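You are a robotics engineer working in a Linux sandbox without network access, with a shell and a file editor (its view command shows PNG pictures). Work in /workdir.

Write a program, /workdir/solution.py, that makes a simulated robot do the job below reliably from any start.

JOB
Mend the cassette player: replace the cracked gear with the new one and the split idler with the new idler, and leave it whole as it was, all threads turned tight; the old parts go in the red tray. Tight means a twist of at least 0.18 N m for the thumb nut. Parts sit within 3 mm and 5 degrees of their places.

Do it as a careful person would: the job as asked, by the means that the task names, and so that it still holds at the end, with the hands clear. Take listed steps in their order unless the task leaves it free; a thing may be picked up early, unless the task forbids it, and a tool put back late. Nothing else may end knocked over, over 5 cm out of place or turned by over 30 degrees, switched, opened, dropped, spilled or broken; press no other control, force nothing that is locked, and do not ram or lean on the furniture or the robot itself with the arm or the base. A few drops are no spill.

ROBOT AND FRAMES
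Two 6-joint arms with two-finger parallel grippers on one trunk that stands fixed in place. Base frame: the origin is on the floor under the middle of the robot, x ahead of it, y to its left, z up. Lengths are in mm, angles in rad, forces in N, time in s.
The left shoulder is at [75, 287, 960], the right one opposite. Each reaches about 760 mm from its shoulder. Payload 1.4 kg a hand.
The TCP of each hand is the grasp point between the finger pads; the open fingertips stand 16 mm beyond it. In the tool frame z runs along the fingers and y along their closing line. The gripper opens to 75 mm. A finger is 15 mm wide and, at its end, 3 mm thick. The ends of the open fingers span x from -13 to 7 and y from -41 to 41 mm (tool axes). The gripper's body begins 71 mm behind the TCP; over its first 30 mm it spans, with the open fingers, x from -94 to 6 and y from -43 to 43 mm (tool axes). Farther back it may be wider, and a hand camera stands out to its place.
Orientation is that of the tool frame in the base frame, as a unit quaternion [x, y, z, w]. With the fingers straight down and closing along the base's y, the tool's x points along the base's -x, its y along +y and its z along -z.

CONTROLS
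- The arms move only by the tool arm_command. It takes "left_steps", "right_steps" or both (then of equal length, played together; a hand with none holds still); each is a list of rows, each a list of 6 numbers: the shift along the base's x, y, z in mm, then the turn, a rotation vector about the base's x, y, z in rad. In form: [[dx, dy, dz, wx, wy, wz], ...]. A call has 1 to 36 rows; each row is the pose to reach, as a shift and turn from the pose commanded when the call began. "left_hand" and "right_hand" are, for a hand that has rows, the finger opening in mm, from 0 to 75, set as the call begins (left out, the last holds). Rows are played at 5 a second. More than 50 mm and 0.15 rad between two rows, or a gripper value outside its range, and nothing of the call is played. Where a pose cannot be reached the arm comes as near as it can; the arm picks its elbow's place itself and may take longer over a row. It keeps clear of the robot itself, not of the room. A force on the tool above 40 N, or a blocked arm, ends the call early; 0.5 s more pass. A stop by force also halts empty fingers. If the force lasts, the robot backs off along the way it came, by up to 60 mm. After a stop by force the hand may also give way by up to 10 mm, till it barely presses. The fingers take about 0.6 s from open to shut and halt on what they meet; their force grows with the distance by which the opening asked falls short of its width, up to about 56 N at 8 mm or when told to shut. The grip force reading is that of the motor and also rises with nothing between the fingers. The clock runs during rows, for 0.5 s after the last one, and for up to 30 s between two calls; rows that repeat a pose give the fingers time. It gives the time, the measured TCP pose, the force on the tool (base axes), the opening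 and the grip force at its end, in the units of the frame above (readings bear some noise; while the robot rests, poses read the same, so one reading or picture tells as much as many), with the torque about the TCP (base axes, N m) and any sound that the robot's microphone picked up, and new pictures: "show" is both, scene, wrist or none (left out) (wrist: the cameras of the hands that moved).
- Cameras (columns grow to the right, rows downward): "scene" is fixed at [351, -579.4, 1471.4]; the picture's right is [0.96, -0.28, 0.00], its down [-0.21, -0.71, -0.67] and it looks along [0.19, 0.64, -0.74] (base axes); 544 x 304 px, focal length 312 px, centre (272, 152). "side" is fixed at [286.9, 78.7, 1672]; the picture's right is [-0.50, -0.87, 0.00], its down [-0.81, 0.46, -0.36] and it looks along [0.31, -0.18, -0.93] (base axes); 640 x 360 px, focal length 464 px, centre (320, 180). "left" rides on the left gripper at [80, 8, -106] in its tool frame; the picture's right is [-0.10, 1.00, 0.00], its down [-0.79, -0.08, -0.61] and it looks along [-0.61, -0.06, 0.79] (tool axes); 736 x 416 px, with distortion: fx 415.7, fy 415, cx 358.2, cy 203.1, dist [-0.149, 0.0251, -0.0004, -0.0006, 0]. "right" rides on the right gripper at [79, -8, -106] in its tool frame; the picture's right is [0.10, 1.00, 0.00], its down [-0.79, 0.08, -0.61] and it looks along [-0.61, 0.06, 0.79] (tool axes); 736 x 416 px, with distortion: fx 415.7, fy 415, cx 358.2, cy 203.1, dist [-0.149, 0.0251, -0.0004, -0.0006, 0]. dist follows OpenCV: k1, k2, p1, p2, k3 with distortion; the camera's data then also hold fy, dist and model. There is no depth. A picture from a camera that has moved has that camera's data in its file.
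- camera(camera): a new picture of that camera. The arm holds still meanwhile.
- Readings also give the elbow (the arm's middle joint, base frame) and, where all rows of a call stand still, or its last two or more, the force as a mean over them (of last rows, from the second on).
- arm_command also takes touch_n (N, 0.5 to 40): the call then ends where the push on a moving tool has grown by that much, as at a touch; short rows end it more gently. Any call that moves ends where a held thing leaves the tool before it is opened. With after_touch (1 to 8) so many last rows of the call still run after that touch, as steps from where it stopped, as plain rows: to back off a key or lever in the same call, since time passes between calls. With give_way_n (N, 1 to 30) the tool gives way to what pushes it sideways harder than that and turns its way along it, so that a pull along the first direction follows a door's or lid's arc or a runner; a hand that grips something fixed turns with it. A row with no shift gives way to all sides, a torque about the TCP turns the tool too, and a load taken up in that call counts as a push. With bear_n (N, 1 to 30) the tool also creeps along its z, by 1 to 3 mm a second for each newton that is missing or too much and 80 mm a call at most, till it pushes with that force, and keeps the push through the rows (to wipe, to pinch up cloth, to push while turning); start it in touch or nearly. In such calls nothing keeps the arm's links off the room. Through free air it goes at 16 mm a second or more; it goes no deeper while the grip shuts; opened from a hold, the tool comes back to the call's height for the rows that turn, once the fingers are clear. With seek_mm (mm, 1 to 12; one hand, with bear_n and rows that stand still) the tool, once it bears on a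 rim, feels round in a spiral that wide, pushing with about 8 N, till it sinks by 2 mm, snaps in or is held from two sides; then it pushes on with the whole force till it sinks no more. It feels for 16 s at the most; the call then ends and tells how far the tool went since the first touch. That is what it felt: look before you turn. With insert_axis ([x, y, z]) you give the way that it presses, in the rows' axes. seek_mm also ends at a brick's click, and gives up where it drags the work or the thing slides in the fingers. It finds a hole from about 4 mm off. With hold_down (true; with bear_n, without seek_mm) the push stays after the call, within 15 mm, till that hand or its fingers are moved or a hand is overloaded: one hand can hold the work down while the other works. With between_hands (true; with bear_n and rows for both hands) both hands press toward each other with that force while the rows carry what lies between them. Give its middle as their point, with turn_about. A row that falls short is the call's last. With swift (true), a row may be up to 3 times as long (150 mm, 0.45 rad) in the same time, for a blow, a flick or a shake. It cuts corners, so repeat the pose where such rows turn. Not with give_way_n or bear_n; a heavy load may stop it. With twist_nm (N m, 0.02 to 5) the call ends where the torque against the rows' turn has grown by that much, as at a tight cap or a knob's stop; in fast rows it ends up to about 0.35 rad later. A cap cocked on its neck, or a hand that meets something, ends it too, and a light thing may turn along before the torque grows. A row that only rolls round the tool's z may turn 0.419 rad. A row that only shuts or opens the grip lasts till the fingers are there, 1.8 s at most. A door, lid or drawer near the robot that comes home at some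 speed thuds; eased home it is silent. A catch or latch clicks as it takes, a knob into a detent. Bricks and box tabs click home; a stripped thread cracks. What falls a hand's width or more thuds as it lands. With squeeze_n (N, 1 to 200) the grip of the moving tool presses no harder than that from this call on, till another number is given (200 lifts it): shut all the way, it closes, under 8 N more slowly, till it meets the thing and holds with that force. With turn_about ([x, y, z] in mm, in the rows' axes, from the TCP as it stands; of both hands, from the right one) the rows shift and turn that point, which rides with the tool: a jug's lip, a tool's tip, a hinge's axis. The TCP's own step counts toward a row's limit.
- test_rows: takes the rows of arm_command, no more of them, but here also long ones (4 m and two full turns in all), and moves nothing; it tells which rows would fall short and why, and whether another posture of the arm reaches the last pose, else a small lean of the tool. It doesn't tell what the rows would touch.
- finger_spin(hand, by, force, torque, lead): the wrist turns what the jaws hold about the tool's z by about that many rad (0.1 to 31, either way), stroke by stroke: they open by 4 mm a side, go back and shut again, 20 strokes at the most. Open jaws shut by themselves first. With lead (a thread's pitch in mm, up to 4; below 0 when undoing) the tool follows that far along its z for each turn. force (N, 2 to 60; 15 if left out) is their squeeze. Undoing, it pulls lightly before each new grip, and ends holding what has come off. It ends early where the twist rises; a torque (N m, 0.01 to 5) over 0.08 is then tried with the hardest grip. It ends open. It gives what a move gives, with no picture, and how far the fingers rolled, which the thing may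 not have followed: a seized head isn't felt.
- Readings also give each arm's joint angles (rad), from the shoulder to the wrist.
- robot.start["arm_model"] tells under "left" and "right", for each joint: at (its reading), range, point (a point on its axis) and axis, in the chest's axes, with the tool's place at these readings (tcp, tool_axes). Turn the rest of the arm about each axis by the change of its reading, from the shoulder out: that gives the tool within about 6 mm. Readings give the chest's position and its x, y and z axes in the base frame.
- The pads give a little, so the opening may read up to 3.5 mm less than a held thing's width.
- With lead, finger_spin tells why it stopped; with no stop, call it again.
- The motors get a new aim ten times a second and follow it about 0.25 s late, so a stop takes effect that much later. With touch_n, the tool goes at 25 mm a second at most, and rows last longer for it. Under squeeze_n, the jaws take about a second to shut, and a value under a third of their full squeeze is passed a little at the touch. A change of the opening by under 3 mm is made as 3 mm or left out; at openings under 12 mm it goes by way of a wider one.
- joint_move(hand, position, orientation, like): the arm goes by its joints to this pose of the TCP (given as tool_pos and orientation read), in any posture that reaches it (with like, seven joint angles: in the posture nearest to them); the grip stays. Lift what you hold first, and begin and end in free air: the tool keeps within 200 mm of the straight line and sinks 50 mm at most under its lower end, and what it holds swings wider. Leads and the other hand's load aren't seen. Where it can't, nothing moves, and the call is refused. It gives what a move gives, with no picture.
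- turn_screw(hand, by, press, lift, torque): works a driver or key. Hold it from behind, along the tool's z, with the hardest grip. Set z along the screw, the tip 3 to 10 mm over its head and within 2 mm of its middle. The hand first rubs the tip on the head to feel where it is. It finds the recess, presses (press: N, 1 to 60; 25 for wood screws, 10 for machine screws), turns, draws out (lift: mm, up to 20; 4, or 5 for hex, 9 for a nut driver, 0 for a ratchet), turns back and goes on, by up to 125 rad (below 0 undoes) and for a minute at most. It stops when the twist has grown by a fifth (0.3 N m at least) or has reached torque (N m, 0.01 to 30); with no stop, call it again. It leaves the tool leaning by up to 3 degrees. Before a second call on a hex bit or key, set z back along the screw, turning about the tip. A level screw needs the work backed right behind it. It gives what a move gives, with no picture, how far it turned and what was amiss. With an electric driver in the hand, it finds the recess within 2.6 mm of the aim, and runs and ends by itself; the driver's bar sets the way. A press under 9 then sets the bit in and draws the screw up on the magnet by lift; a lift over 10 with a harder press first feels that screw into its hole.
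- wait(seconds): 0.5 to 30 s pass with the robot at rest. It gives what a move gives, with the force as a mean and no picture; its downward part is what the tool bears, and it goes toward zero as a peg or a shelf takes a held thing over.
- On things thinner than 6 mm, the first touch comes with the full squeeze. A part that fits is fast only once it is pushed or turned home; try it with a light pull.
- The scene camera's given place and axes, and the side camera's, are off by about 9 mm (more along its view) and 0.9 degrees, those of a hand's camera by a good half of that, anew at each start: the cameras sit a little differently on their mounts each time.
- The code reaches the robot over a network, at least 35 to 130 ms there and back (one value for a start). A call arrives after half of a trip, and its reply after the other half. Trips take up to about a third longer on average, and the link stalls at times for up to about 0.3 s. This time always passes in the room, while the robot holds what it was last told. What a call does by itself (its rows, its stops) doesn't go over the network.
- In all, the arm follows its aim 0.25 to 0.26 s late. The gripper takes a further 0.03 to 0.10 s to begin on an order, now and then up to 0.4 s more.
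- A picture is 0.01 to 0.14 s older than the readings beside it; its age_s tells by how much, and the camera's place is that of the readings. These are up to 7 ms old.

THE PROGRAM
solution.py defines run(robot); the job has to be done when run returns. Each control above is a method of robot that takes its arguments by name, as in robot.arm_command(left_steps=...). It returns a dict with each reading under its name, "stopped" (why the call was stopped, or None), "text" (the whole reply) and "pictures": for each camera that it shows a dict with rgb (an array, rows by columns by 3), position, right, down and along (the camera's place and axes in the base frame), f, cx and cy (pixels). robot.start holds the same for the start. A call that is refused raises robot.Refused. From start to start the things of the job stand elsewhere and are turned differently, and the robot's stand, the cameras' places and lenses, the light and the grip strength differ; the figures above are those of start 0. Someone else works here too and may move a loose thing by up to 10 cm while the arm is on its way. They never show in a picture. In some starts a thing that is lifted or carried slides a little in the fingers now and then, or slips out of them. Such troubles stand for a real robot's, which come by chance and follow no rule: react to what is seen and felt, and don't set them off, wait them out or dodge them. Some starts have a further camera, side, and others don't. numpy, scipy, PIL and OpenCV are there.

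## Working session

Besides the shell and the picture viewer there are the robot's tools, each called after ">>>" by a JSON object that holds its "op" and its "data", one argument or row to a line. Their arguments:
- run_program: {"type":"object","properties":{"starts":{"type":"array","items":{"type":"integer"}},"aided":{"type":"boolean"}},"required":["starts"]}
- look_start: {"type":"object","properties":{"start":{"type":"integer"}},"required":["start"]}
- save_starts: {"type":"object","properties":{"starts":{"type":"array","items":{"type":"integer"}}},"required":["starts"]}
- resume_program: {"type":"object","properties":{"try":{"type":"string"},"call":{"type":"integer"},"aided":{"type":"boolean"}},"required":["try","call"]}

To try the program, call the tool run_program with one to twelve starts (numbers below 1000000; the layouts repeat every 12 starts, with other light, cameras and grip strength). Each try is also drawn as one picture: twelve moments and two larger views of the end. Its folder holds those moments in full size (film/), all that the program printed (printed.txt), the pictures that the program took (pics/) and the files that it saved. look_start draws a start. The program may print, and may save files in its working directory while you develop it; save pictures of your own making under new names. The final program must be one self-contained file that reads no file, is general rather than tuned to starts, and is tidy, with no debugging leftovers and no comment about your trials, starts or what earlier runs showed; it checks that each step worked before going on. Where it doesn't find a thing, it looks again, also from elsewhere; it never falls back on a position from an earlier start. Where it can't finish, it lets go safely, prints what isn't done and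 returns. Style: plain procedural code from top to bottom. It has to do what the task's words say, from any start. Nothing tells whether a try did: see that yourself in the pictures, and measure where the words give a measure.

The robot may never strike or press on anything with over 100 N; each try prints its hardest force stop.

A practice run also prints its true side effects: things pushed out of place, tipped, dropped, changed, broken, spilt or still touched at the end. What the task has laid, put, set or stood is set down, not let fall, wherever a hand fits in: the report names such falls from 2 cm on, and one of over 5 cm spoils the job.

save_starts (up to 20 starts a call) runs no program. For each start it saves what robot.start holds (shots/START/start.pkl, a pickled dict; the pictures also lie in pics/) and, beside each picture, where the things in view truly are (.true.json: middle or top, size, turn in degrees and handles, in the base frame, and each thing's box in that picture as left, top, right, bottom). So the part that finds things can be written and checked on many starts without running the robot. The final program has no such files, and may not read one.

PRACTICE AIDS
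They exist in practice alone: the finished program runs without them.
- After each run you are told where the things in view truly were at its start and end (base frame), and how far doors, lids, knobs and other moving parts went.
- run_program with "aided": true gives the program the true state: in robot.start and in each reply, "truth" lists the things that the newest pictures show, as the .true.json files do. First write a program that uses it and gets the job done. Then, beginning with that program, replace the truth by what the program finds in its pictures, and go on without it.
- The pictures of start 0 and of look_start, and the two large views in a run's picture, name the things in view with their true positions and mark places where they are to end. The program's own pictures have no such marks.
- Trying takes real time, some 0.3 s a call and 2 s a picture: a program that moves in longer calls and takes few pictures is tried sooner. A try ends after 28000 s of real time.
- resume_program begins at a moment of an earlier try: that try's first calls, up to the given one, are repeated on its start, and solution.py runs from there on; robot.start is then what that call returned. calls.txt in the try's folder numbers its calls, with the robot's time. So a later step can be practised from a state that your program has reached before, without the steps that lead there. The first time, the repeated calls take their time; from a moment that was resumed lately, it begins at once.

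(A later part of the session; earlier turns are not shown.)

```bash
cd /workdir && wc -l src2/*.py && cat b.sh sumr.sh && cat src2/a.py
```

```text
  463 src2/a.py
  511 src2/b.py
  521 src2/c.py
   90 src2/dev.py
   11 src2/x_seek.py
 1596 total
#!/bin/bash
cd /workdir/src2
if [ "$1" = final ]; then cat a.py b.py c.py | grep -v '  # dev$' > ../solution.py; else cat a.py b.py c.py dev.py "$@" > ../solution.py; fi
python3 -c "import ast;ast.parse(open('../solution.py').read())"
#!/bin/bash
for d in $(ls -d /workdir/runs/$1_start* | sort -t t -k3 -n); do echo "--- $(basename $d) $(head -c 70 $d/printed.txt | head -1)"; awk '/=== step/{st=$5} /CAUGHT/{c[st]++} /SURPRISE/{s=s" ["$1" "$2" s"st" "$4"]"} /left the tool/{s=s" [LEFT s"st"]"} /REFUSED/{s=s" [REF]"} /BIG LEAD/{s=s" [LEAD]"} / floor /{if($5>2.5||$5<-2.5)s=s" [floor s"st" "$5"]"} / stroke /{if($4>0)s=s" [stroke "$4"]"} END{for(k in c)s=s" caught s"k":"c[k]; print s}' $d/log.txt | cut -c1-400; done
"""Mend the cassette player: swap its gear and idler, close it up tight and put the old parts in the red tray.

Lengths are in mm and angles in rad, and a pose is a 4 x 4 matrix. The arms read their own poses only roughly, so each
arm first calibrates itself on the player, and every grasp and insertion is aimed with the hand camera by fitting the
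outlines of the things to the picture. A step that meets a surprise frees the hand, looks again and starts over.
"""
from types import SimpleNamespace

import cv2
import numpy as np
from scipy.ndimage import gaussian_filter1d
from scipy.optimize import least_squares
from scipy.spatial import cKDTree
from scipy.spatial.transform import Rotation

TABLE = 740.0                 # height of the table top
CLEAR = TABLE + 118           # the TCP travels at this height or above
PLATE = 32.0                  # height of the player's deck plate over the table
CASE = (-160, 90, -70, 70)    # the player's case about the reel's axis: x from, to, y from, to
BODY = (-160, 90, -88, 70)    # the same with its row of keys
TRAYS = {'red': (160, 130, 25), 'blue': (240, 170, 12)}
JOINTS = [0, 1, 3, 4, 5, 6]   # the joints that move, among the seven readings
FLEX = 1.5                    # how far the arm bends under a light touch
THREAD = 6.0                  # how far a thumb nut runs on its stud
LOW = 1.9                     # a thumb nut that seems no farther up than this may be on its seat
REACH = 452                   # farthest from the shoulder that an upright hand can swing round a thumb nut
TIGHT = 0.3                   # twist for the thumb nuts in N m, well over the 0.18 that is asked
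FULL = 200                    # squeeze_n that leaves the grip unlimited

# Colour of a thing against its surroundings, as a direction in RGB; ANY takes every contrast.
ANY, LIGHT, DARK = (0, 0, 0), (.58, .58, .58), (-.58, -.58, -.58)
BRASS, BLUE, GREEN, STEEL = (.9, .3, -1.2), (-1., -.2, 1.2), (-1., 1.2, -.6), (-.4, .2, 1.2)

# How far a thing may be from where it is expected: along x, y, z and about them.
ROUGHLY = (15, 15, 15, .07, .07, .07)
LYING = (6, 6, 1.5, .004, .004, .08)
FLAT = (4, 4, .1, .003, .003, .05)
PINNED = (.4, .4, 4, .01, .01, .01)
IN_HAND = (2, 2, 1.5, .02, .02, .03)

# Outline of a finger in the tool frame, with y counted from its pad.
FINGER = np.array([[-31.5, .6, -18.4], [-5.2, -.05, 14.6], [5.6, .35, 16],
                   [6.75, 2.6, 15.2], [6.8, 7.4, -12], [6.9, 12.6, -24.9]])


class Surprise(Exception):
    """The 'part', the 'player', the 'tray' or the 'way' is not as expected; the step can be tried again."""


class Trouble(Exception):
    """The job cannot go on."""


# ---------------------------------------------------------------- poses

inv = np.linalg.inv


def frame(place=(0, 0, 0), turn=(0, 0, 0)):
    T = np.eye(4)
    T[:3, :3] = cv2.Rodrigues(np.array(turn, float))[0]
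    T[:3, 3] = place
    return T


def put(T, points):
    return np.asarray(points, float) @ T[:3, :3].T + T[:3, 3]


def gap(A, B):
    """Shift and turn, in the outer axes, that lead from pose A to pose B."""
    return np.r_[B[:3, 3] - A[:3, 3], Rotation.from_matrix(B[:3, :3] @ A[:3, :3].T).as_rotvec()]


def shifted(T, move):
    return frame(T[:3, 3] + move[:3], move[3:]) @ frame(-T[:3, 3]) @ T


def blend(A, B, share):
    return shifted(A, gap(A, B) * share)


def raised(T, by):
    return frame([0, 0, by]) @ T


def spun(T, angle):
    return T @ frame(turn=[0, 0, angle])


def heading(T):
    return np.arctan2(T[1, 0], T[0, 0])


def level(T, height=TABLE):
    return frame([*T[:2, 3], height], [0, 0, heading(T)])


def apart(A, B):
    """About how far the rim of the player moves between two poses."""
    move = gap(A, B)
    return np.linalg.norm(move[:2]) + 150 * abs(move[5])


def down(place, yaw, pitch=0.0):
    """Tool pose with the fingers down, their tips tilted by pitch toward the direction yaw."""
    return frame(place, [0, 0, yaw]) @ frame(turn=[0, -pitch, 0]) @ np.diag([-1., 1, -1, 1])


def at_height(xy, z):
    return np.c_[xy, np.broadcast_to(z, len(xy))]


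# ---------------------------------------------------------------- shapes of the things

def drum(x, y, radius, z0, z1, tint=None, count=None):
    """Upright cylinder, as points on its outline with their outward normals; without a tint it only hides things."""
    angles = np.linspace(0, 2 * np.pi, count or int(10 + 2.5 * radius), endpoint=False)
    out = np.c_[np.cos(angles), np.sin(angles)]
    return dict(xy=[x, y] + radius * out, out=out, z0=z0, z1=z1, tint=tint)


def face(x, radius, z, tint, count=None):
    """Round patch or hole on top of a part."""
    return drum(x, 0, radius, z + .02, z + .02, tint, count)


def slab(x0, x1, y0, y1, z0, z1, tint=None):
    corners = np.array([[x0, y0], [x1, y0], [x1, y1], [x0, y1], [x0, y0]], float)
    xy, out = [], []
    for a, b in zip(corners, corners[1:]):
        length = np.linalg.norm(b - a)
        way, count = (b - a) / length, int(2 + length / 3)
        xy.append(np.linspace(a + way, b - way, count))
        out.append(np.tile([way[1], -way[0]], (count, 1)))
    return dict(xy=np.vstack(xy), out=np.vstack(out), z0=z0, z1=z1, tint=tint)


def moved(solids, T):
    return [dict(s, xy=s['xy'] @ T[:2, :2].T + T[:2, 3], out=s['out'] @ T[:2, :2].T,
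                 z0=s['z0'] + T[2, 3], z1=s['z1'] + T[2, 3]) for s in solids]


def box_rim(T, box, z=0.0):
    return put(T, at_height(slab(*box, 0, 0)['xy'][::2], z))


def box_distance(T, box, points):
    """Distance on the table from a box at pose T; below zero inside it."""
    xy = put(inv(T), at_height(np.atleast_2d(points)[:, :2], TABLE))[:, :2]
    beyond = np.maximum(np.array(box)[::2] - xy, xy - np.array(box)[1::2])
    return np.linalg.norm(np.maximum(beyond, 0), axis=1) + np.minimum(beyond.max(1), 0)


def new_part(name, solids, size, grip, seat, pin, along=0.0, threaded=False, fitted=True):
    """A part is size wide and is gripped with the fingertips grip over its foot, along from its middle.

    It belongs at seat in the player, over a pin whose top is at height pin. It is either fitted (a nut: up over its
    seat), or in a hand, or it lies at place.
    """
    return SimpleNamespace(name=name, solids=solids, size=size, grip=grip, seat=frame(seat), pin=pin, along=along,
                           threaded=threaded, fitted=fitted, up=0.0, place=None, wrong=[])


def describe_player(job):
    job.deck = [slab(-153.9, 83.7, -63.5, 63.4, 31.9, 31.9, LIGHT), slab(-150.8, -70.9, 12.1, 60, 31.9, 32.8, GREEN),
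                drum(-118.8, -26, 30.9, 31.9, 36.1, DARK), drum(-39, 46.8, 13.6, 32, 46)]
    job.deck += [drum(x, y, 2.3, 31.9, 33.2, STEEL) for x, y in ((76.2, -57), (-75.2, -56.9), (76, 57.8))]
    job.deck += [drum(x, 0, 5.8, 31.9, 53, BRASS) for x in (-65, 65)]
    nut = [drum(0, 0, 12.6, 4, 14, BRASS), face(0, 3.05, 14, DARK, 10)]
    bar = [slab(-78, 78, -11, 11, 0, 8, ANY), face(-65, 3.7, 8, ANY), face(0, 3.1, 8, ANY), face(65, 3.7, 8, ANY)]
    bore = face(0, 2.55, 8.9, DARK, 16)
    gear = [drum(0, 0, 21.2, 0, 8.8), face(0, 21.2, 8.8, ANY), bore]
    idler = [drum(0, 0, 17.35, 0, 8.8, DARK), face(0, 12.05, 8.8, BRASS), bore]
    gear_seat, idler_seat = (-24, -22, 32.8), (20.5, 20.4, 33)
    job.nuts = [new_part(name, nut, 25, 6.5, (x, 0, 61), 70.5, threaded=True)
                for name, x in (('outer thumb nut', 65), ('inner thumb nut', -65))]
    job.bar = new_part('bridge bar', bar, 22, 1.5, (0, 0, 53), 70.5, along=14)
    job.reel = new_part('reel wheel', [drum(0, 0, 25.1, 10.5, 18.2, BLUE)], 50, 11, (0, 0, 33), 60)
    job.old = [new_part('cracked gear', [drum(0, 0, 21, 0, 8.7, BRASS)], 42, 1, gear_seat, 44.5),
               new_part('split idler', [drum(0, 0, 17.35, 0, 8.8, ANY), idler[1]], 35, 1, idler_seat, 44.5)]
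    job.new = [new_part('new gear', gear, 42, 1, gear_seat, 44.5, fitted=False),
               new_part('new idler', idler, 35, 1, idler_seat, 44.5, fitted=False)]
    job.parts = job.nuts + [job.bar, job.reel] + job.old + job.new


def player_solids(job):
    return job.deck + [s for p in job.parts if p.fitted for s in moved(p.solids, raised(p.seat, p.up))]


def pose_of(arm, part):
    return arm.player @ raised(part.seat, part.up) if part.fitted else part.place


def spine(part, T):
    """Points on top of a part such that discs of its width about them cover it."""
    return put(T, [[x, 0, part.solids[0]['z1']] for x in (np.linspace(-68, 68, 9) if part.along else [0])])


def other_parts(job, part):
    return [p for p in job.parts if p is not part and (p.fitted or p.place is not None)]


# ---------------------------------------------------------------- fitting outlines to a picture

def project(pic, points):
    """Pixels of points given in the camera's frame."""
    depth = np.maximum(points[..., 2], 1.0)
    x, y = points[..., 0] / depth, points[..., 1] / depth
    k1, k2, p1, p2, k3 = pic.get('dist', np.zeros(5))
    r2 = x * x + y * y
    gain = 1 + r2 * (k1 + r2 * (k2 + r2 * k3))
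    u = x * gain + 2 * p1 * x * y + p2 * (r2 + 2 * x * x)
    v = y * gain + 2 * p2 * x * y + p1 * (r2 + 2 * y * y)
    return np.stack([pic['f'] * u + pic['cx'], pic.get('fy', pic['f']) * v + pic['cy']], -1)


def paint(image, pixels, value, margin=7):
    hull = cv2.convexHull(np.clip(pixels, -3000, 3000).astype(np.int32))
    cv2.fillConvexPoly(image, hull, value)
    cv2.polylines(image, [hull], True, value, margin)


def outline(pic, T, solid):
    return project(pic, put(T, np.vstack([at_height(solid['xy'], solid[z]) for z in ('z0', 'z1')])))


def edges(pic, T, solids, hidden):
    """Rows of point, tangent and tint for the outline points of solids at pose T that the camera can see."""
    eye = inv(T)[:2, 3]
    top = np.full(hidden.shape, -1e4, np.float32)
    rows = []
    for s in sorted(solids, key=lambda s: s['z1']):
        paint(top, outline(pic, T, s), float(s['z1']))
        if s['tint'] is not None:
            near = ((eye - s['xy']) * s['out']).sum(1) > 0
            rows.append(np.c_[at_height(s['xy'], np.where(near, s['z0'], s['z1'])),
                              at_height(s['out'][:, ::-1] * [-1, 1], 0),
                              np.tile([*s['tint'], s['z1']], (len(near), 1))])
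    top[hidden] = 1e4
    rows = np.vstack(rows)
    pixels = project(pic, put(T, rows[:, :3]))
    inside = (pixels > 4).all(1) & (pixels < np.array(top.shape[::-1]) - 5).all(1)
    rows, (u, v) = rows[inside], pixels[inside].astype(int).T
    return rows[top[v, u] <= rows[:, 9] + .01]


def edge_hits(image, pixels, normals, tints, reach, span):
    """Offsets along each normal at which the colour steps the right way, and how much each of them counts."""
    offsets = np.arange(-reach, reach + .01, .5)
    profile = 0
    for aside in np.linspace(-span, span, 5):
        line = (pixels + aside * normals[:, ::-1] * [1, -1])[:, None] + offsets[:, None] * normals[:, None]
        profile += cv2.remap(image, line.astype(np.float32), None, cv2.INTER_LINEAR, None, cv2.BORDER_REPLICATE) / 5
    slope = 2 * gaussian_filter1d(profile, 2.0, axis=1, order=1)
    step = np.where(tints[:, None].any(2), -(slope * tints[:, None]).sum(2), np.linalg.norm(slope, axis=2))
    step /= gaussian_filter1d(profile.mean(2), 4.0, axis=1) + 25
    before, here, after = step[:, :-2], step[:, 1:-1], step[:, 2:]
    peak = (here > before) & (here >= after) & (here > .012)
    fine = (before - after) / np.minimum(2 * (before - 2 * here + after), -1e-9)
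    return offsets[1:-1] + .5 * np.clip(fine, -1, 1), peak * np.minimum(here / .06, 1) ** 2


def fit(pic, guess, edges_at, spread, reach, span=1.5):
    """Move a pose in the camera's frame until its edges lie on those of the picture, searching reach pixels wide.

    Gives the pose, the share of edge points that found an edge, and the information matrix.
    """
    image = pic['rgb'].astype(np.float32)
    prior = np.diag(1 / np.square(spread))
    x = np.zeros(6)
    while True:
        T = guess @ frame(x[:3], x[3:])
        rows = edges_at(T)
        if len(rows) < 8:
            return T, 0.0, prior
        pixels = project(pic, put(T, rows[:, :3]))
        along = project(pic, put(T, rows[:, :3] + .1 * rows[:, 3:6])) - pixels
        normals = along[:, ::-1] * [-1, 1] / np.linalg.norm(along, axis=1, keepdims=True)
        nudged = [project(pic, put(guess @ frame(y[:3], y[3:]), rows[:, :3])) for y in x + 1e-4 * np.eye(6)]
        J = ((nudged - pixels) * normals).sum(2).T / 1e-4
        offsets, strength = edge_hits(image, pixels, normals, rows[:, 6:9], reach + 3, span)
        change = np.zeros(6)
        for sigma in np.geomspace(reach / 2, max(reach / 6, .6), 8):
            votes = strength * np.exp(-.5 * ((offsets - (J @ change)[:, None]) / sigma) ** 2)
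            total = votes.sum(1)
            aim, weight = (votes * offsets).sum(1) / (total + 1e-9), total / (total + .15)
            information = J.T @ (J * weight[:, None]) / (2 * sigma) ** 2
            change = np.linalg.solve(information + prior, J.T @ (weight * aim) / (2 * sigma) ** 2 - prior @ x)
        x = x + change
        if reach <= 3:
            DEV.dbg = pic, pixels + normals * aim[:, None], weight  # dev
            return guess @ frame(x[:3], x[3:]), weight.mean(), information
        reach = max(3, reach / 2)


def fit_solids(view, solids, guess, spread, reach, span=1.5):
    """As fit, for solids that are expected at a pose in the room."""
    T, quality, information = fit(view.pic, inv(view.cam) @ guess,
                                  lambda T: edges(view.pic, T, solids, view.hidden), spread, reach, span)
    return view.cam @ T, quality, information


def fit_part(view, part, guess, spread, reaches, doubt=.15):
    """Best pose and quality for a part; a fit that ignores its colours counts less by doubt."""
    plain = [dict(s, tint=s['tint'] and ANY) for s in part.solids]
    fits = []
    for reach in reaches:
        for solids, less in ((part.solids, 0), (plain, doubt)):
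            T, quality, _ = fit_solids(view, solids, guess, spread, reach, 3)
            fits.append((T, quality - less))
            DEV.fits.append((quality - less, DEV.dbg, gap(guess, T)))  # dev
    DEV.best(part.name)  # dev
    return max(fits, key=lambda f: f[1])


def finger_edges(opening):
    rows = []
    for side in (1, -1):
        corners = (FINGER + [0, opening / 2, 0]) * [1, side, 1]
        for a, b, count in zip(corners, corners[1:], (14, 5, 3, 12, 8)):
            way = (a - b) * side / np.linalg.norm(b - a)
            rows.append(np.c_[a + np.linspace(.12, .88, count)[:, None] * (b - a), np.tile([*way, *DARK], (count, 1))])
    return np.vstack(rows)


def finger_mask(pic, mount, opening):
    mask = np.zeros(pic['rgb'].shape[:2], np.uint8)
    root = np.array([FINGER[0], FINGER[4], [7, 0, -12], [7, 28, -58], [7, 30, -72], [-70, 0, -72], [7, 0, -72]])
    pieces = [(piece + [0, opening / 2, 0]) * [1, side, 1] for piece in (FINGER[:5], root) for side in (1, -1)]
    for piece in pieces + [[[7, y, z] for y in np.linspace(-70, 70, 9) for z in (-59, -90)]]:
        paint(mask, project(pic, put(inv(mount), piece)), 1)
    return mask > 0


# ---------------------------------------------------------------- finding things in a picture

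def top_view(view, centre, half, grain):
    """A level patch about centre as seen from above: its colours, where it is visible, and its points."""
    x, y = np.meshgrid(*(np.arange(-h, h + .01, grain) for h in half))
    points = np.stack([x, y, 0 * x], -1) + centre
    ahead = put(inv(view.cam), points)
    pixels = project(view.pic, ahead).astype(np.float32)
    seen = (cv2.remap((~view.hidden).astype(np.uint8), pixels, None, cv2.INTER_NEAREST) > 0) & (ahead[..., 2] > 20)
    blur = max(.3, .4 * grain * view.pic['f'] / np.linalg.norm(view.cam[:3, 3] - centre))
    smooth = cv2.GaussianBlur(view.pic['rgb'].astype(np.float32), (0, 0), blur)
    return cv2.remap(smooth, pixels, None, cv2.INTER_LINEAR, None, cv2.BORDER_REPLICATE), seen, points


def mosaic(views, centre, half, slant=9.0):
    """Median of the top views, each used only where its camera looks down steeply enough."""
    layers = []
    for view in views:
        rgb, seen, points = top_view(view, np.array(centre, float), half, 3.0)
        seen &= np.linalg.norm(points[..., :2] - view.cam[:2, 3], axis=2) < slant * (view.cam[2, 3] - centre[2])
        layers.append(np.ma.array(rgb, mask=np.repeat(~seen[..., None], 3, 2)))
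    return np.ma.median(np.ma.stack(layers), 0).filled(0), points


def hues(rgb):
    """Redness, blueness and brightness, little changed by the strength of the light."""
    r, g, b = np.moveaxis(np.asarray(rgb, np.float32), -1, 0)
    total = r + g + b + 30
    return np.stack([(r - g) / total, (b - (r + g) / 2) / total, .15 * np.log(total)], -1)


def coloured(rgb, name):
    r, g, b = np.moveaxis(rgb / (rgb.sum(-1, keepdims=True) + 30), -1, 0)
    return {'red': (r - g > .17) & (g - b < .06),
            'blue': (b - r > .11) & (b - g > .06),
            'green': (g - r > .07) & (g - b > .01)}[name]


def patches(mask, points):
    """The connected areas of a mask as points on the table, largest first."""
    mask = cv2.morphologyEx(mask.astype(np.uint8), cv2.MORPH_OPEN, np.ones((3, 3), np.uint8))
    count, labels = cv2.connectedComponents(mask)
    return sorted((points[labels == k][:, :2] for k in range(1, count)), key=len, reverse=True)


def rectangle(points):
    centre, sides, angle = cv2.minAreaRect(points.astype(np.float32))
    return frame([*centre, TABLE], [0, 0, np.radians(angle + 90 * (sides[1] > sides[0]))]), np.sort(sides)[::-1]


def peaks(score, count, radius):
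    found = []
    for _ in range(count):
        _, best, _, pixel = cv2.minMaxLoc(score)
        found.append((best, pixel))
        cv2.circle(score, pixel, radius, -1, -1)
    return found


def spot_player(view, centre):
    """Rough poses for the player, best first, from matching a coloured sketch of it at every turn."""
    grain, limit = 4.0, np.float32([.08, .1, 9])
    x, y = np.meshgrid(np.arange(-174, 105, grain), np.arange(-99, 85, grain))
    sketch = np.tile(np.float32([50, 100, 80]), x.shape + (1,))
    for x0, x1, y0, y1, colour in ((*CASE, (55, 55, 60)), (-154, 84, -63, 63, (130, 127, 108)),
                                   (-151, -71, 12, 60, (45, 105, 55)), (-72, -49, -88, -70, (170, 60, 60)),
                                   (-47, 70, -88, -70, (180, 180, 180))):
        sketch[(x > x0) & (x < x1) & (y > y0) & (y < y1)] = colour
    for x0, y0, radius, colour in ((-119, -26, 31, (60, 60, 65)), (-24, -22, 21, (170, 140, 70)),
                                   (0, 0, 25, (100, 110, 135))):
        sketch[np.hypot(x - x0, y - y0) < radius] = colour
    sketch = cv2.GaussianBlur(np.clip(hues(sketch), -limit, limit), (0, 0), 1.0)
    rgb, seen, _ = top_view(view, centre, (440, 440), grain)
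    scene = np.clip(hues(rgb), -limit, limit)
    scene[~seen] = scene[seen].mean(0) if seen.any() else 0
    middle = (len(scene) - 1) / 2
    found, poses = [], []
    for degrees in range(0, 360, 4):
        turned = cv2.warpAffine(scene, cv2.getRotationMatrix2D((middle, middle), degrees, 1), scene.shape[:2],
                                borderMode=cv2.BORDER_REPLICATE)
        for score, pixel in peaks(cv2.matchTemplate(turned, sketch, cv2.TM_CCOEFF_NORMED), 3, 12):
            origin = (np.array(pixel) - middle) * grain - [x[0, 0], y[0, 0]]
            found.append((score, frame(centre, [0, 0, np.radians(degrees)]) @ frame([*origin, -PLATE])))
    for _, T in sorted(found, key=lambda f: -f[0]):
        if len(poses) < 8 and all(apart(T, other) > 55 for other in poses):
            poses.append(T)
    return poses


def spot_part(view, part, centre, half):
    """Rough poses for a part that lies flat at the height of centre, from matching the directions of its edges."""
    grain = 1.5
    rgb, seen, points = top_view(view, np.add(centre, [0, 0, part.solids[0]['z1']]), (half, half), grain)
    smooth = cv2.GaussianBlur(np.log(rgb + 25), (0, 0), 1.0)
    slope = np.gradient(smooth, axis=1) + 1j * np.gradient(smooth, axis=0)
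    field = (slope ** 2).sum(2) / ((np.abs(slope) ** 2).sum(2) + .003) * seen
    found = []
    for yaw in np.arange(0, np.pi, .05) if part.along else [0]:
        rims = moved([s for s in part.solids if np.ptp(s['xy']) > 10], frame(turn=[0, 0, yaw]))
        cells = np.round(np.vstack([s['xy'] for s in rims]) / grain).astype(int)
        normals = np.vstack([s['out'] for s in rims]) @ [1, 1j]
        reach = np.abs(cells).max()
        kernel = np.zeros((2 * reach + 1,) * 2, complex)
        np.add.at(kernel, (cells[:, 1] + reach, cells[:, 0] + reach), normals ** 2 / len(normals))
        score = sum(cv2.filter2D(f(field).astype(np.float32), -1, f(kernel), borderType=cv2.BORDER_CONSTANT)
                    for f in (np.real, np.imag))
        found += [(best, frame([*points[v, u, :2], centre[2]], [0, 0, yaw])) for best, (u, v) in peaks(score, 5, 8)]
    return [T for score, T in sorted(found, key=lambda f: -f[0])[:5] if score > .3]


def spot_tray(views, name):
    """The tray of that colour, or None."""
    length, breadth, height = TRAYS[name]
    for slant in (1.0, 1.4):
        rgb, points = mosaic(views, [450, 0, TABLE + height], (360, 600), slant)
        for patch in patches(coloured(rgb, name), points)[:3]:
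            T, sides = rectangle(patch)
            log('tray', name, slant, T[:2, 3], sides)  # dev
            if np.abs(sides - [length, breadth]).max() < 28:
                return SimpleNamespace(pose=T, box=np.array([-length, length, -breadth, breadth]) / 2, height=height)
    return None


def red_under(view, part, place):
    """Whether the red tray's floor shows at and around place."""
    rgb, seen, _ = top_view(view, place[:3, 3], (part.size / 2 + 8,) * 2, 2.0)
    log('   red', coloured(rgb, 'red')[seen].sum(), seen.sum(), seen.size)  # dev
    return coloured(rgb, 'red')[seen].sum() >= .6 * seen.sum()
```

```bash
cd /workdir && cat src2/b.py
```

```text
# ---------------------------------------------------------------- the arms

def read_tool(arm):
    reply = arm.job.reply
    return frame(reply[arm.side + '_tool_pos'], Rotation.from_quat(reply[arm.side + '_orientation']).as_rotvec())


def joints(arm):
    return np.array(arm.job.reply[arm.side + '_joint angles'])[JOINTS]


def width(arm):
    return arm.job.reply[arm.side + '_grip_width']


def new_arm(job, side):
    """An arm's model and state.

    fix corrects the six joint readings, the shoulder's pose and the tool's pose; mount is the camera's pose on the
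    tool; player is the player's pose as this arm last saw it; goal is the commanded pose; held is the pose of the
    part in the hand, in the tool frame.
    """
    model = job.reply['arm_model'][side]
    axes, points, zero, span = (np.array(model[key], float)[JOINTS] for key in ('axis', 'point', 'at', 'range'))
    span[2, 0] = .3
    arm = SimpleNamespace(job=job, side=side, axes=axes / np.linalg.norm(axes, axis=1, keepdims=True), points=points,
                          zero=zero, span=span, chest=frame(job.reply['chest position']),
                          tool=frame(model['tcp'], Rotation.from_matrix(np.transpose(model['tool_axes'])).as_rotvec()),
                          fix=np.zeros(18), player=None, shut=False, part=None, held=None, out=True)
    arm.goal = read_tool(arm)
    pic = job.reply['pictures'][side]
    axes = np.array([pic['right'], pic['down'], pic['along']]).T
    given = inv(arm.goal) @ frame(pic['position'], Rotation.from_matrix(axes).as_rotvec())
    T, quality, _ = fit(pic, inv(given), lambda T: finger_edges(width(arm)), (5, 5, 7, .006, .006, .006), 40)
    log('mount %.2f' % quality)  # dev
    arm.mount = inv(T) if quality > .3 else given
    return arm


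def forward(arm, q):
    """Tool pose and Jacobian of the arm's model at joint angles q."""
    T, ways, places = arm.chest, [], []
    for axis, point, angle in zip(arm.axes, arm.points, q - arm.zero):
        ways.append(T[:3, :3] @ axis)
        places.append(put(T, point))
        link = frame(turn=axis * angle)
        link[:3, 3] = point - link[:3, :3] @ point
        T = T @ link
    T = T @ arm.tool
    return T, np.c_[np.cross(ways, T[:3, 3] - places), ways].T


def corrected(arm, q, fix):
    return frame(fix[6:9], fix[9:12]) @ forward(arm, q + fix[:6])[0] @ frame(fix[12:15], fix[15:])


def tool_pose(arm):
    """Where the tool truly is."""
    q = joints(arm)
    return corrected(arm, q, arm.fix) @ inv(forward(arm, q)[0]) @ read_tool(arm)


def joint_step(J, miss, damping):
    scale = np.repeat([1, 200], 3)
    J = J * scale[:, None]
    return J.T @ np.linalg.solve(J @ J.T + damping * np.eye(6), miss * scale)


def solve(arm, T, q=None):
    """Joint readings that truly bring the tool to T, searched for from q on, and by how much they miss it."""
    goal = inv(frame(arm.fix[6:9], arm.fix[9:12])) @ T @ inv(frame(arm.fix[12:15], arm.fix[15:]))
    if q is None:
        q = np.array([np.arctan2(*(goal[1::-1, 3] - arm.points[0, 1::-1])) * arm.axes[0, 2], .7, 1.3, 1.1, 1.57, 0])
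    for _ in range(40):
        here, J = forward(arm, q + arm.fix[:6])
        miss = gap(here, goal)
        size = np.linalg.norm(miss * np.repeat([1, 200], 3))
        if size < .1:
            break
        step = joint_step(J, miss, 9)
        q = np.clip(q + step * min(1, .6 / np.abs(step).max()), *arm.span.T)
    return q, size


def shoulder(arm):
    return put(frame(arm.fix[6:9], arm.fix[9:12]), [*arm.points[0, :2], TABLE + 100])[:2]


def bearing(arm, T):
    return np.arctan2(*(T[:2, 3] - shoulder(arm))[::-1])


def distance(arm, T):
    return np.linalg.norm(T[:2, 3] - shoulder(arm))


def nearest_arm(job, T):
    return min(job.arms, key=lambda arm: distance(arm, T))


def reach_cost(arm, T):
    """Above zero where the arm falls short of T, is nearly stretched, or has its wrist near a stop."""
    q, miss = solve(arm, T)
    return miss + 30 * (max(0, .75 - q[2]) + max(0, abs(q[3]) - 1.4) + max(0, abs(q[5]) - 1.85))


# ---------------------------------------------------------------- moving

def play(arm, rows, opening=None, **options):
    """Play rows and keep track of the commanded pose. A lost part or a stop that was not asked for is a surprise."""
    job, rows = arm.job, np.array(rows, float)
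    if opening is not None:
        options[arm.side + '_hand'], arm.shut = float(opening), opening == 0
    try:
        job.reply = job.robot.arm_command(**{arm.side + '_steps': np.round(rows, 5).tolist()}, **options)
    except job.robot.Refused as refusal:
        log('REFUSED', refusal)  # dev
        raise Surprise('way') from refusal
    DEV.said()  # dev
    stopped = job.reply['stopped']
    if stopped or 'out of reach' in job.reply['text'] or 'now the measured' in job.reply['text']:
        arm.goal = read_tool(arm)
    else:
        arm.goal = shifted(arm.goal, rows[-1])
    if arm.part and width(arm) < arm.part.size - 6:
        raise Surprise('part')
    if stopped and not ('twist_nm' in options and 'torque' in stopped):
        raise Surprise('way')
    return job.reply


def lead(arm):
    """How far the command lies ahead of the tool; beyond the joints' friction it tells of a push."""
    return gap(read_tool(arm), arm.goal)


def straight(move, count):
    return np.arange(1, count + 1)[:, None] / count * move


def glide(arm, T, pace=20.0, gain=1.0):
    """Go straight toward T, by pace mm a row."""
    q = joints(arm)
    miss = (gap(tool_pose(arm), T).reshape(2, 3) @ frame(turn=arm.fix[9:12])[:3, :3]).ravel()
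    truly, as_read = forward(arm, q + arm.fix[:6])[1], forward(arm, q)[1]
    move = gain * (miss + (as_read - truly) @ joint_step(truly, miss, 25))
    count = np.ceil(max(np.linalg.norm(move[:3]) / pace, np.linalg.norm(move[3:]) / .1))
    play(arm, straight(move, int(np.clip(count, 1, 36))))


def sweep(arm, poses, **options):
    """Follow a path of poses that begins where the tool is."""
    q, path = joints(arm), []
    for T in poses:
        q = solve(arm, T, q)[0]
        path.append(forward(arm, q)[0])
    return play(arm, [gap(path[0], T) for T in path[1:]], **options)


def travel(arm, T, opening=None):
    """Go to T through free air by turning the joints evenly."""
    start, end = joints(arm), solve(arm, T)[0]
    legs = int(np.abs(end - start).max() / 1.8) + 1
    for stop in np.linspace(start, end, legs + 1)[1:]:
        for count in range(1, 37):
            path = [forward(arm, q)[0] for q in np.linspace(joints(arm), stop, count + 1)]
            rows = np.array([gap(path[0], pose) for pose in path])
            steps = np.diff(rows, axis=0)
            if np.linalg.norm(steps[:, :3], axis=1).max() < 35 and np.linalg.norm(steps[:, 3:], axis=1).max() < .14:
                break
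        play(arm, rows[1:], opening)
    if np.linalg.norm(lead(arm)[:3]) > 14: log('BIG LEAD', lead(arm) * DEG)  # dev


def settle(arm, T, within, tries=6, points=((0, 0, 16),)):
    """Correct for the soft joints until the given points of the tool frame are where T puts them."""
    for _ in range(tries):
        here = tool_pose(arm)
        miss = put(T, points) - put(here, points)
        if (np.linalg.norm(miss[:, :2], axis=1).max() < within and abs(miss[:, 2].mean()) < max(2, 1.5 * within)
                and np.linalg.norm(gap(here, T)[3:]) < .025):
            return
        glide(arm, T, gain=.7)


def touch_down(arm, T, depth):
    """Step down over T until the hand stops following; False if it gets depth below T without a touch."""
    stalls = 0
    while (height := tool_pose(arm)[2, 3]) > T[2, 3] - depth:
        glide(arm, raised(blend(tool_pose(arm), raised(T, height - T[2, 3]), .5), -4), 2.1)
        stalls = stalls + 1 if height - tool_pose(arm)[2, 3] < 1.2 else 0
        DEV.steps.append('%.1f/%.0f' % (height - tool_pose(arm)[2, 3], lead(arm)[2]))  # dev
        if stalls > 1 and lead(arm)[2] < -10.5:
            DEV.flush()  # dev
            return True
    DEV.flush()  # dev
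    return False


def relax(arm, upward=1.0):
    """Take the command back to where the tool is, so that it pushes no more."""
    move = [0, 0, upward, 0, 0, 0] - lead(arm)
    play(arm, straight(move, int(max(np.linalg.norm(move[:3]) / 6, np.linalg.norm(move[3:]) / .1)) + 1))


def high(T):
    return raised(T, max(CLEAR - T[2, 3], 15))


def rise(arm):
    glide(arm, high(tool_pose(arm)), 12)


def fingers(arm, opening, **options):
    play(arm, np.zeros((1, 6)), opening, **options)


def home(arm):
    if arm.out:
        travel(arm, down([290, 1.15 * arm.points[0, 1], 960], 0), 0)
    arm.out = False


def use(arm):
    """Only one arm at a time is out over the table."""
    for other in arm.job.arms:
        if other is not arm:
            home(other)
    arm.out = True
    arm.job.busy = arm


# ---------------------------------------------------------------- looking

def snap(arm):
    """A view: the hand camera's picture, its true pose, and the pixels that the fingers hide."""
    pic = play(arm, np.zeros((2, 6)), show='wrist')['pictures'][arm.side]
    DEV.keep(arm, pic)  # dev
    return SimpleNamespace(pic=pic, cam=tool_pose(arm) @ arm.mount, hidden=finger_mask(pic, arm.mount, width(arm)))


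def past_load(arm, view):
    """The view without what the held part hides."""
    mask = view.hidden.astype(np.uint8)
    for solid in arm.part.solids if arm.part else []:
        paint(mask, outline(view.pic, inv(arm.mount) @ arm.held, solid), 1, 15)
    return SimpleNamespace(pic=view.pic, cam=view.cam, hidden=mask > 0)


def look_at(arm, target, turn, pitch, away):
    """View of a point from about that far away, with the hand turned and tilted so against the arm's direction."""
    use(arm)
    way = bearing(arm, frame(target))
    options = []
    for lean in np.arange(0, .65, .08):
        T = frame(turn=lean * np.array([np.sin(way), -np.cos(way), 0])) @ down((0, 0, 0), way + turn, pitch)
        cam = T @ arm.mount
        ray = cam[:3, :3] @ [0, -.18, 1]
        far = max(away, (target[2] - cam[2, 3] - CLEAR - 45 * bool(arm.part)) / ray[2])
        options.append(frame(target - cam[:3, 3] - far * ray) @ T)
    travel(arm, min(options, key=lambda T: max(reach_cost(arm, T), .5)), 0)
    return past_load(arm, snap(arm))


def see_player(arm, view):
    view, solids = past_load(arm, view), player_solids(arm.job)
    T, quality, _ = fit_solids(view, solids, arm.player, (4, 4, 3, .01, .01, .02), 12)
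    if quality < .6:
        other, better, _ = fit_solids(view, solids, arm.player, (12, 12, 4, .02, .02, .06), 40)
        if better > quality + .03:
            T, quality = other, better
    DEV.draw('player %.2f' % quality)  # dev
    log('   look %.2f' % quality, gap(arm.player, T) * DEG)  # dev
    if quality < .42:
        raise Surprise('player')
    arm.player = T


def look(arm):
    """A view of the player from close by, which also corrects where this arm has it."""
    view = snap(arm)
    see_player(arm, view)
    return view


def see_part(view, part, guess, spread, reaches=(10, 30)):
    T, quality = fit_part(view, part, guess, spread, reaches)
    if quality < .42:
        part.wrong.append(spine(part, guess).mean(0))
        raise Surprise('part')
    return T


def see_held(arm, view):
    T, quality = fit_part(view, arm.part, tool_pose(arm) @ arm.held, IN_HAND, (6, 16), 0)
    if quality > .45:
        arm.held = inv(tool_pose(arm)) @ T


def sits(arm, part):
    """Look whether the part sits on its pin or stud, and note how far up a nut is."""
    view = look(arm)
    seat = arm.player @ part.seat
    T, quality = fit_part(view, part, raised(seat, part.up), PINNED, (6, 14))
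    x, y, up = (inv(seat) @ T)[:3, 3]
    part.fitted = quality > .5 and np.hypot(x, y) < 2 and -3 < up < 3 + THREAD * part.threaded
    part.up = np.clip(up, 0, THREAD) if part.fitted and part.threaded else 0.0
    log('   sits', part.fitted, '%.2f up %.1f' % (quality, up))  # dev
    return part.fitted


# ---------------------------------------------------------------- calibration and the map of the table

def find_player(arm):
    """Pose of the player and its information matrix, searching from several places."""
    job = arm.job
    places = [np.array([480, y, TABLE + PLATE]) for y in (-40, 80, -140)]
    if job.player is not None:
        places.insert(0, put(job.player, [-35, 0, PLATE]))
    for turn in (0, .6, -.6):
        for place in places:
            view = look_at(arm, place, turn, .1, 330)
            for guess in spot_player(view, place):
                T, quality, information = fit_solids(view, player_solids(job), guess, ROUGHLY, 24)
                DEV.draw('find player %.2f' % quality)  # dev
                log('find player %.2f' % quality)  # dev
                if quality > .55:
                    return T, information
    raise Trouble('the cassette player was not found')


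def place_player(job, T):
    job.player = level(T)
    for arm in job.arms:
        arm.player = job.player


def on_tool(arm, T):
    """Joint readings and the pose T as seen from the tool, which stay true when the calibration changes."""
    return joints(arm), inv(corrected(arm, joints(arm), arm.fix)) @ T


def calibrate(arm, sightings):
    """Choose the arm's corrections so that all its sightings put the player in one place."""
    prior = np.repeat([.05, .05, 25, .03, 1.5, .01], 3)
    noise = np.diag(np.square([1, 1, .7, .003, .003, .003]))
    floor = np.diag(np.repeat([.01, 100], 3))
    roots = [np.linalg.cholesky(inv(inv(information + floor) + noise)).T for _, _, information in sightings]

    def misses(fix):
        errors = [gap(np.eye(4), inv(corrected(arm, q, fix) @ seen) @ arm.job.player) for q, seen, _ in sightings]
        return np.concatenate([root @ error for root, error in zip(roots, errors)] + [fix / prior])

    arm.fix = least_squares(misses, arm.fix, x_scale=prior, max_nfev=12).x
    DEV.res = np.linalg.norm(misses(arm.fix)[:-18].reshape(-1, 6), axis=1)  # dev


def survey(arm):
    """Calibrate the arm on views of the player from all round, then view its side of the table; gives the views."""
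    job = arm.job
    T, information = find_player(arm)
    if job.player is None:
        place_player(job, T)
    sightings, views = [(*on_tool(arm, T), information)], []
    calibrate(arm, sightings)
    for turn, pitch, away in ((0, .4, 230), (.9, 0, 300), (1.5, 0, 220), (0, 0, 220), (-.9, 0, 300), (-1.5, 0, 220)):
        view = look_at(arm, put(job.player, [-25, 0, 45]), turn, pitch, away)
        views.append((view, *on_tool(arm, view.cam)))
        T, quality, information = fit_solids(view, player_solids(job), job.player, ROUGHLY, 24)
        DEV.draw('survey %.2f' % quality)  # dev
        log('survey %.2f/%.0f' % (quality, np.linalg.norm(gap(job.player, T)[:3])))  # dev
        if quality > .45:
            sightings.append((*on_tool(arm, T), information))
            calibrate(arm, sightings)
    log('fix', DEV.res, np.degrees(arm.fix[:6]), arm.fix[6:9], np.degrees(arm.fix[9:12]))  # dev
    if len(sightings) < 5:
        raise Surprise('player')
    for view, q, cam in views:
        view.cam = corrected(arm, q, arm.fix) @ cam
    side = np.sign(arm.points[0, 1])
    return [view for view, _, _ in views] + [look_at(arm, np.array([470, y * side, TABLE]), turn * side, -.1, 380)
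                                             for y, turn in ((200, 0), (330, 0), (330, .8), (330, -.8))]


def find_tray(job, name, arm=None):
    """Look for a tray where it was last seen, then all over the table; an arm that is given does all the looking."""
    places = [job.trays[name].pose[:2, 3]] if name in job.trays else []
    for place in places + [(x, y) for y in (-300, -120, 120, 300) for x in (420, 560)]:
        target = np.array([*place, TABLE])
        views = [look_at(arm or nearest_arm(job, frame(target)), target, turn, -.1, 380) for turn in (0, .8, -.8)]
        if tray := spot_tray(views, name):
            return tray
    raise Trouble(f'the {name} tray was not found')


def map_table(job, views):
    """Note the trays, the near edge of the green mat, and everything else that lies about."""
    for name in TRAYS:
        job.trays[name] = spot_tray(views, name) or find_tray(job, name)
    rgb, points = mosaic(views, (450, 0, TABLE), (360, 600))
    green = coloured(rgb, 'green')
    if not (mats := patches(green, points)):
        raise Trouble('no free place on the table was found')
    job.mat = rectangle(mats[0])[0]
    turn = (heading(job.mat) + np.pi / 4) % (np.pi / 2) - np.pi / 4
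    job.inward = np.array([np.cos(turn), np.sin(turn)])
    job.edge = np.percentile(mats[0] @ job.inward, .3)
    bare = (np.abs(hues(rgb)[..., :2]).max(-1) < .11) & (rgb.sum(-1) > np.median(rgb[green].sum(-1)))
    clutter = np.vstack([patch for patch in patches(~green & ~bare, points) if len(patch) > 60])[::3]
    beyond = [box_distance(tray.pose, tray.box, clutter) - 35 for tray in job.trays.values()]
    beyond += [box_distance(job.player, BODY, clutter) - 50, inland(job, clutter) - 5]
    job.clutter = np.vstack([clutter[np.min(beyond, 0) > 0], [[1e4, 0]]])


def inland(job, points):
    return points[:, :2] @ job.inward - job.edge


def elbow_room(job, points):
    """Distance from the trays and from the things that are no part of the job."""
    return np.min([cKDTree(job.clutter).query(points[:, :2])[0]]
                  + [box_distance(tray.pose, tray.box, points) for tray in job.trays.values()], 0)


def support(job, T):
    """Height of what a part would lie on there."""
    boxes = [(job.player, CASE, PLATE), (job.player, BODY, 26)] + [(t.pose, t.box, 4) for t in job.trays.values()]
    return TABLE + next((height for pose, box, height in boxes if box_distance(pose, box, T[:2, 3])[0] < 0), 0)


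def free_spot(job, part, arms, tray=None):
    """A pose for the part, on the table or in a tray, with room around it and in easy reach of those arms."""
    x, y = np.meshgrid(np.arange(220, 700, 6.), np.arange(-600, 600, 6.))
    spots = np.c_[x.ravel(), y.ravel()]
    far = np.array([np.linalg.norm(spots - shoulder(arm), axis=1) for arm in arms])
    effort = (np.maximum(0, far - 430) ** 2 / 200 + np.maximum(0, 300 - far) / 2).sum(0)
    effort += .05 * np.linalg.norm(spots - job.player[:2, 3], axis=1)
    spots, effort = spots[far.max(0) < 640], effort[far.max(0) < 640]
    others = [(cKDTree(spine(p, p.place)[:, :2]), p.size / 2) for p in other_parts(job, part) if not p.fitted]
    options = []
    for yaw in np.arange(0, np.pi, np.pi / 8) if part.along else [0]:
        limits = []
        for end in spine(part, frame(turn=[0, 0, yaw]))[::2, :2]:
            points = spots + end
            limits += [tree.query(points)[0] - radius for tree, radius in others]
            if tray:
                limits += [-box_distance(tray.pose, tray.box, points) - 8]
            else:
                limits += [elbow_room(job, points), box_distance(job.player, BODY, points), inland(job, points) + 5,
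                           450 - np.linalg.norm(points - job.mat[:2, 3], axis=1)]
        room = np.min(limits, 0) - part.size / 2
        cost = effort * (.3 if tray else 1) + np.maximum(0, 35 - room) ** 2 / 15 + 30 * np.maximum(0, 7 - room)
        options.append((cost.min(), frame([*spots[cost.argmin()], TABLE + (4 if tray else 0)], [0, 0, yaw])))
        DEV.room[cost.min()] = room[cost.argmin()]  # dev
    DEV.spot(part, arms, *min(options, key=lambda option: option[0]))  # dev
    return min(options, key=lambda option: option[0])[1]


def work_place(job):
    """The nearest free pose of the player at which upright hands reach all its works."""
    def farthest(T):
        outer, inner = (T @ nut.seat for nut in job.nuts)
        return max(distance(job.right, outer), distance(job.right, T), min(distance(arm, inner) for arm in job.arms))

    def cost(T):
        move = gap(start, T)
        return 6 * max(0, farthest(T) - REACH) + np.linalg.norm(move[:2]) + 110 * abs(move[5])

    def room(T):
        return elbow_room(job, box_rim(T, BODY)).min()

    start = job.player
    if farthest(start) < REACH + 9:
        return start
    options = [frame([x, y, 0]) @ spun(start, turn)
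               for x in range(-220, 30, 10) for y in range(-150, 60, 10) for turn in np.arange(-.9, .91, .1)]
    least = min(15, room(start) - 2)
    for T in sorted(options, key=cost):
        if (inland(job, box_rim(T, CASE)).min() > -10 and room(T) > 15
                and all(room(blend(start, T, share)) > least for share in (.3, .6))):
            return T
    return start


def pick_out(job, views, part, centre):
    """Pose of a part that lies flat near centre, or None; other parts and places that deceived thrice don't count."""
    known = [spine(p, job.player @ p.seat if p.fitted else p.place)[0] for p in other_parts(job, part) if not p.along]
    found = [(None, .58)]
    for view in views:
        rays = np.array(known + part.wrong[:-2]) - view.cam[:3, 3]
        rays /= np.linalg.norm(rays, axis=1, keepdims=True)
        for height in (TABLE + 2, TABLE + PLATE - 1):
            for T in spot_part(view, part, [*centre[:2], height], 180):
                aside = np.linalg.norm(np.cross(rays, spine(part, T).mean(0) - view.cam[:3, 3]), axis=1)
                if abs(support(job, T) - height) < 10 and (part.along or aside.min() > 14):
                    found.append(fit_part(view, part, level(T, support(job, T)), (4, 4, 2, .004, .004, .05), [6]))
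    log('pick out', part.name, [('%.2f' % q, T[:3, 3]) for T, q in sorted(found[1:], key=lambda f: -f[1])[:3]])  # dev
    return max(found, key=lambda f: f[1])[0]


def search(job, part, last):
    """Look for a loose part about the pose that it last had, then farther off."""
    for shift in ((0, 0), (-110, 0), (110, 0), (0, 200), (0, -200)):
        target = np.array([*(last[:2, 3] + shift), TABLE])
        for turn in (0, .9, -.9):
            T = pick_out(job, [look_at(nearest_arm(job, frame(target)), target, turn, -.1, 340)], part, target)
            if T is not None:
                return T if np.cos(heading(T) - heading(last)) > 0 else spun(T, np.pi)
    raise Trouble(f'the {part.name} was not found')
```

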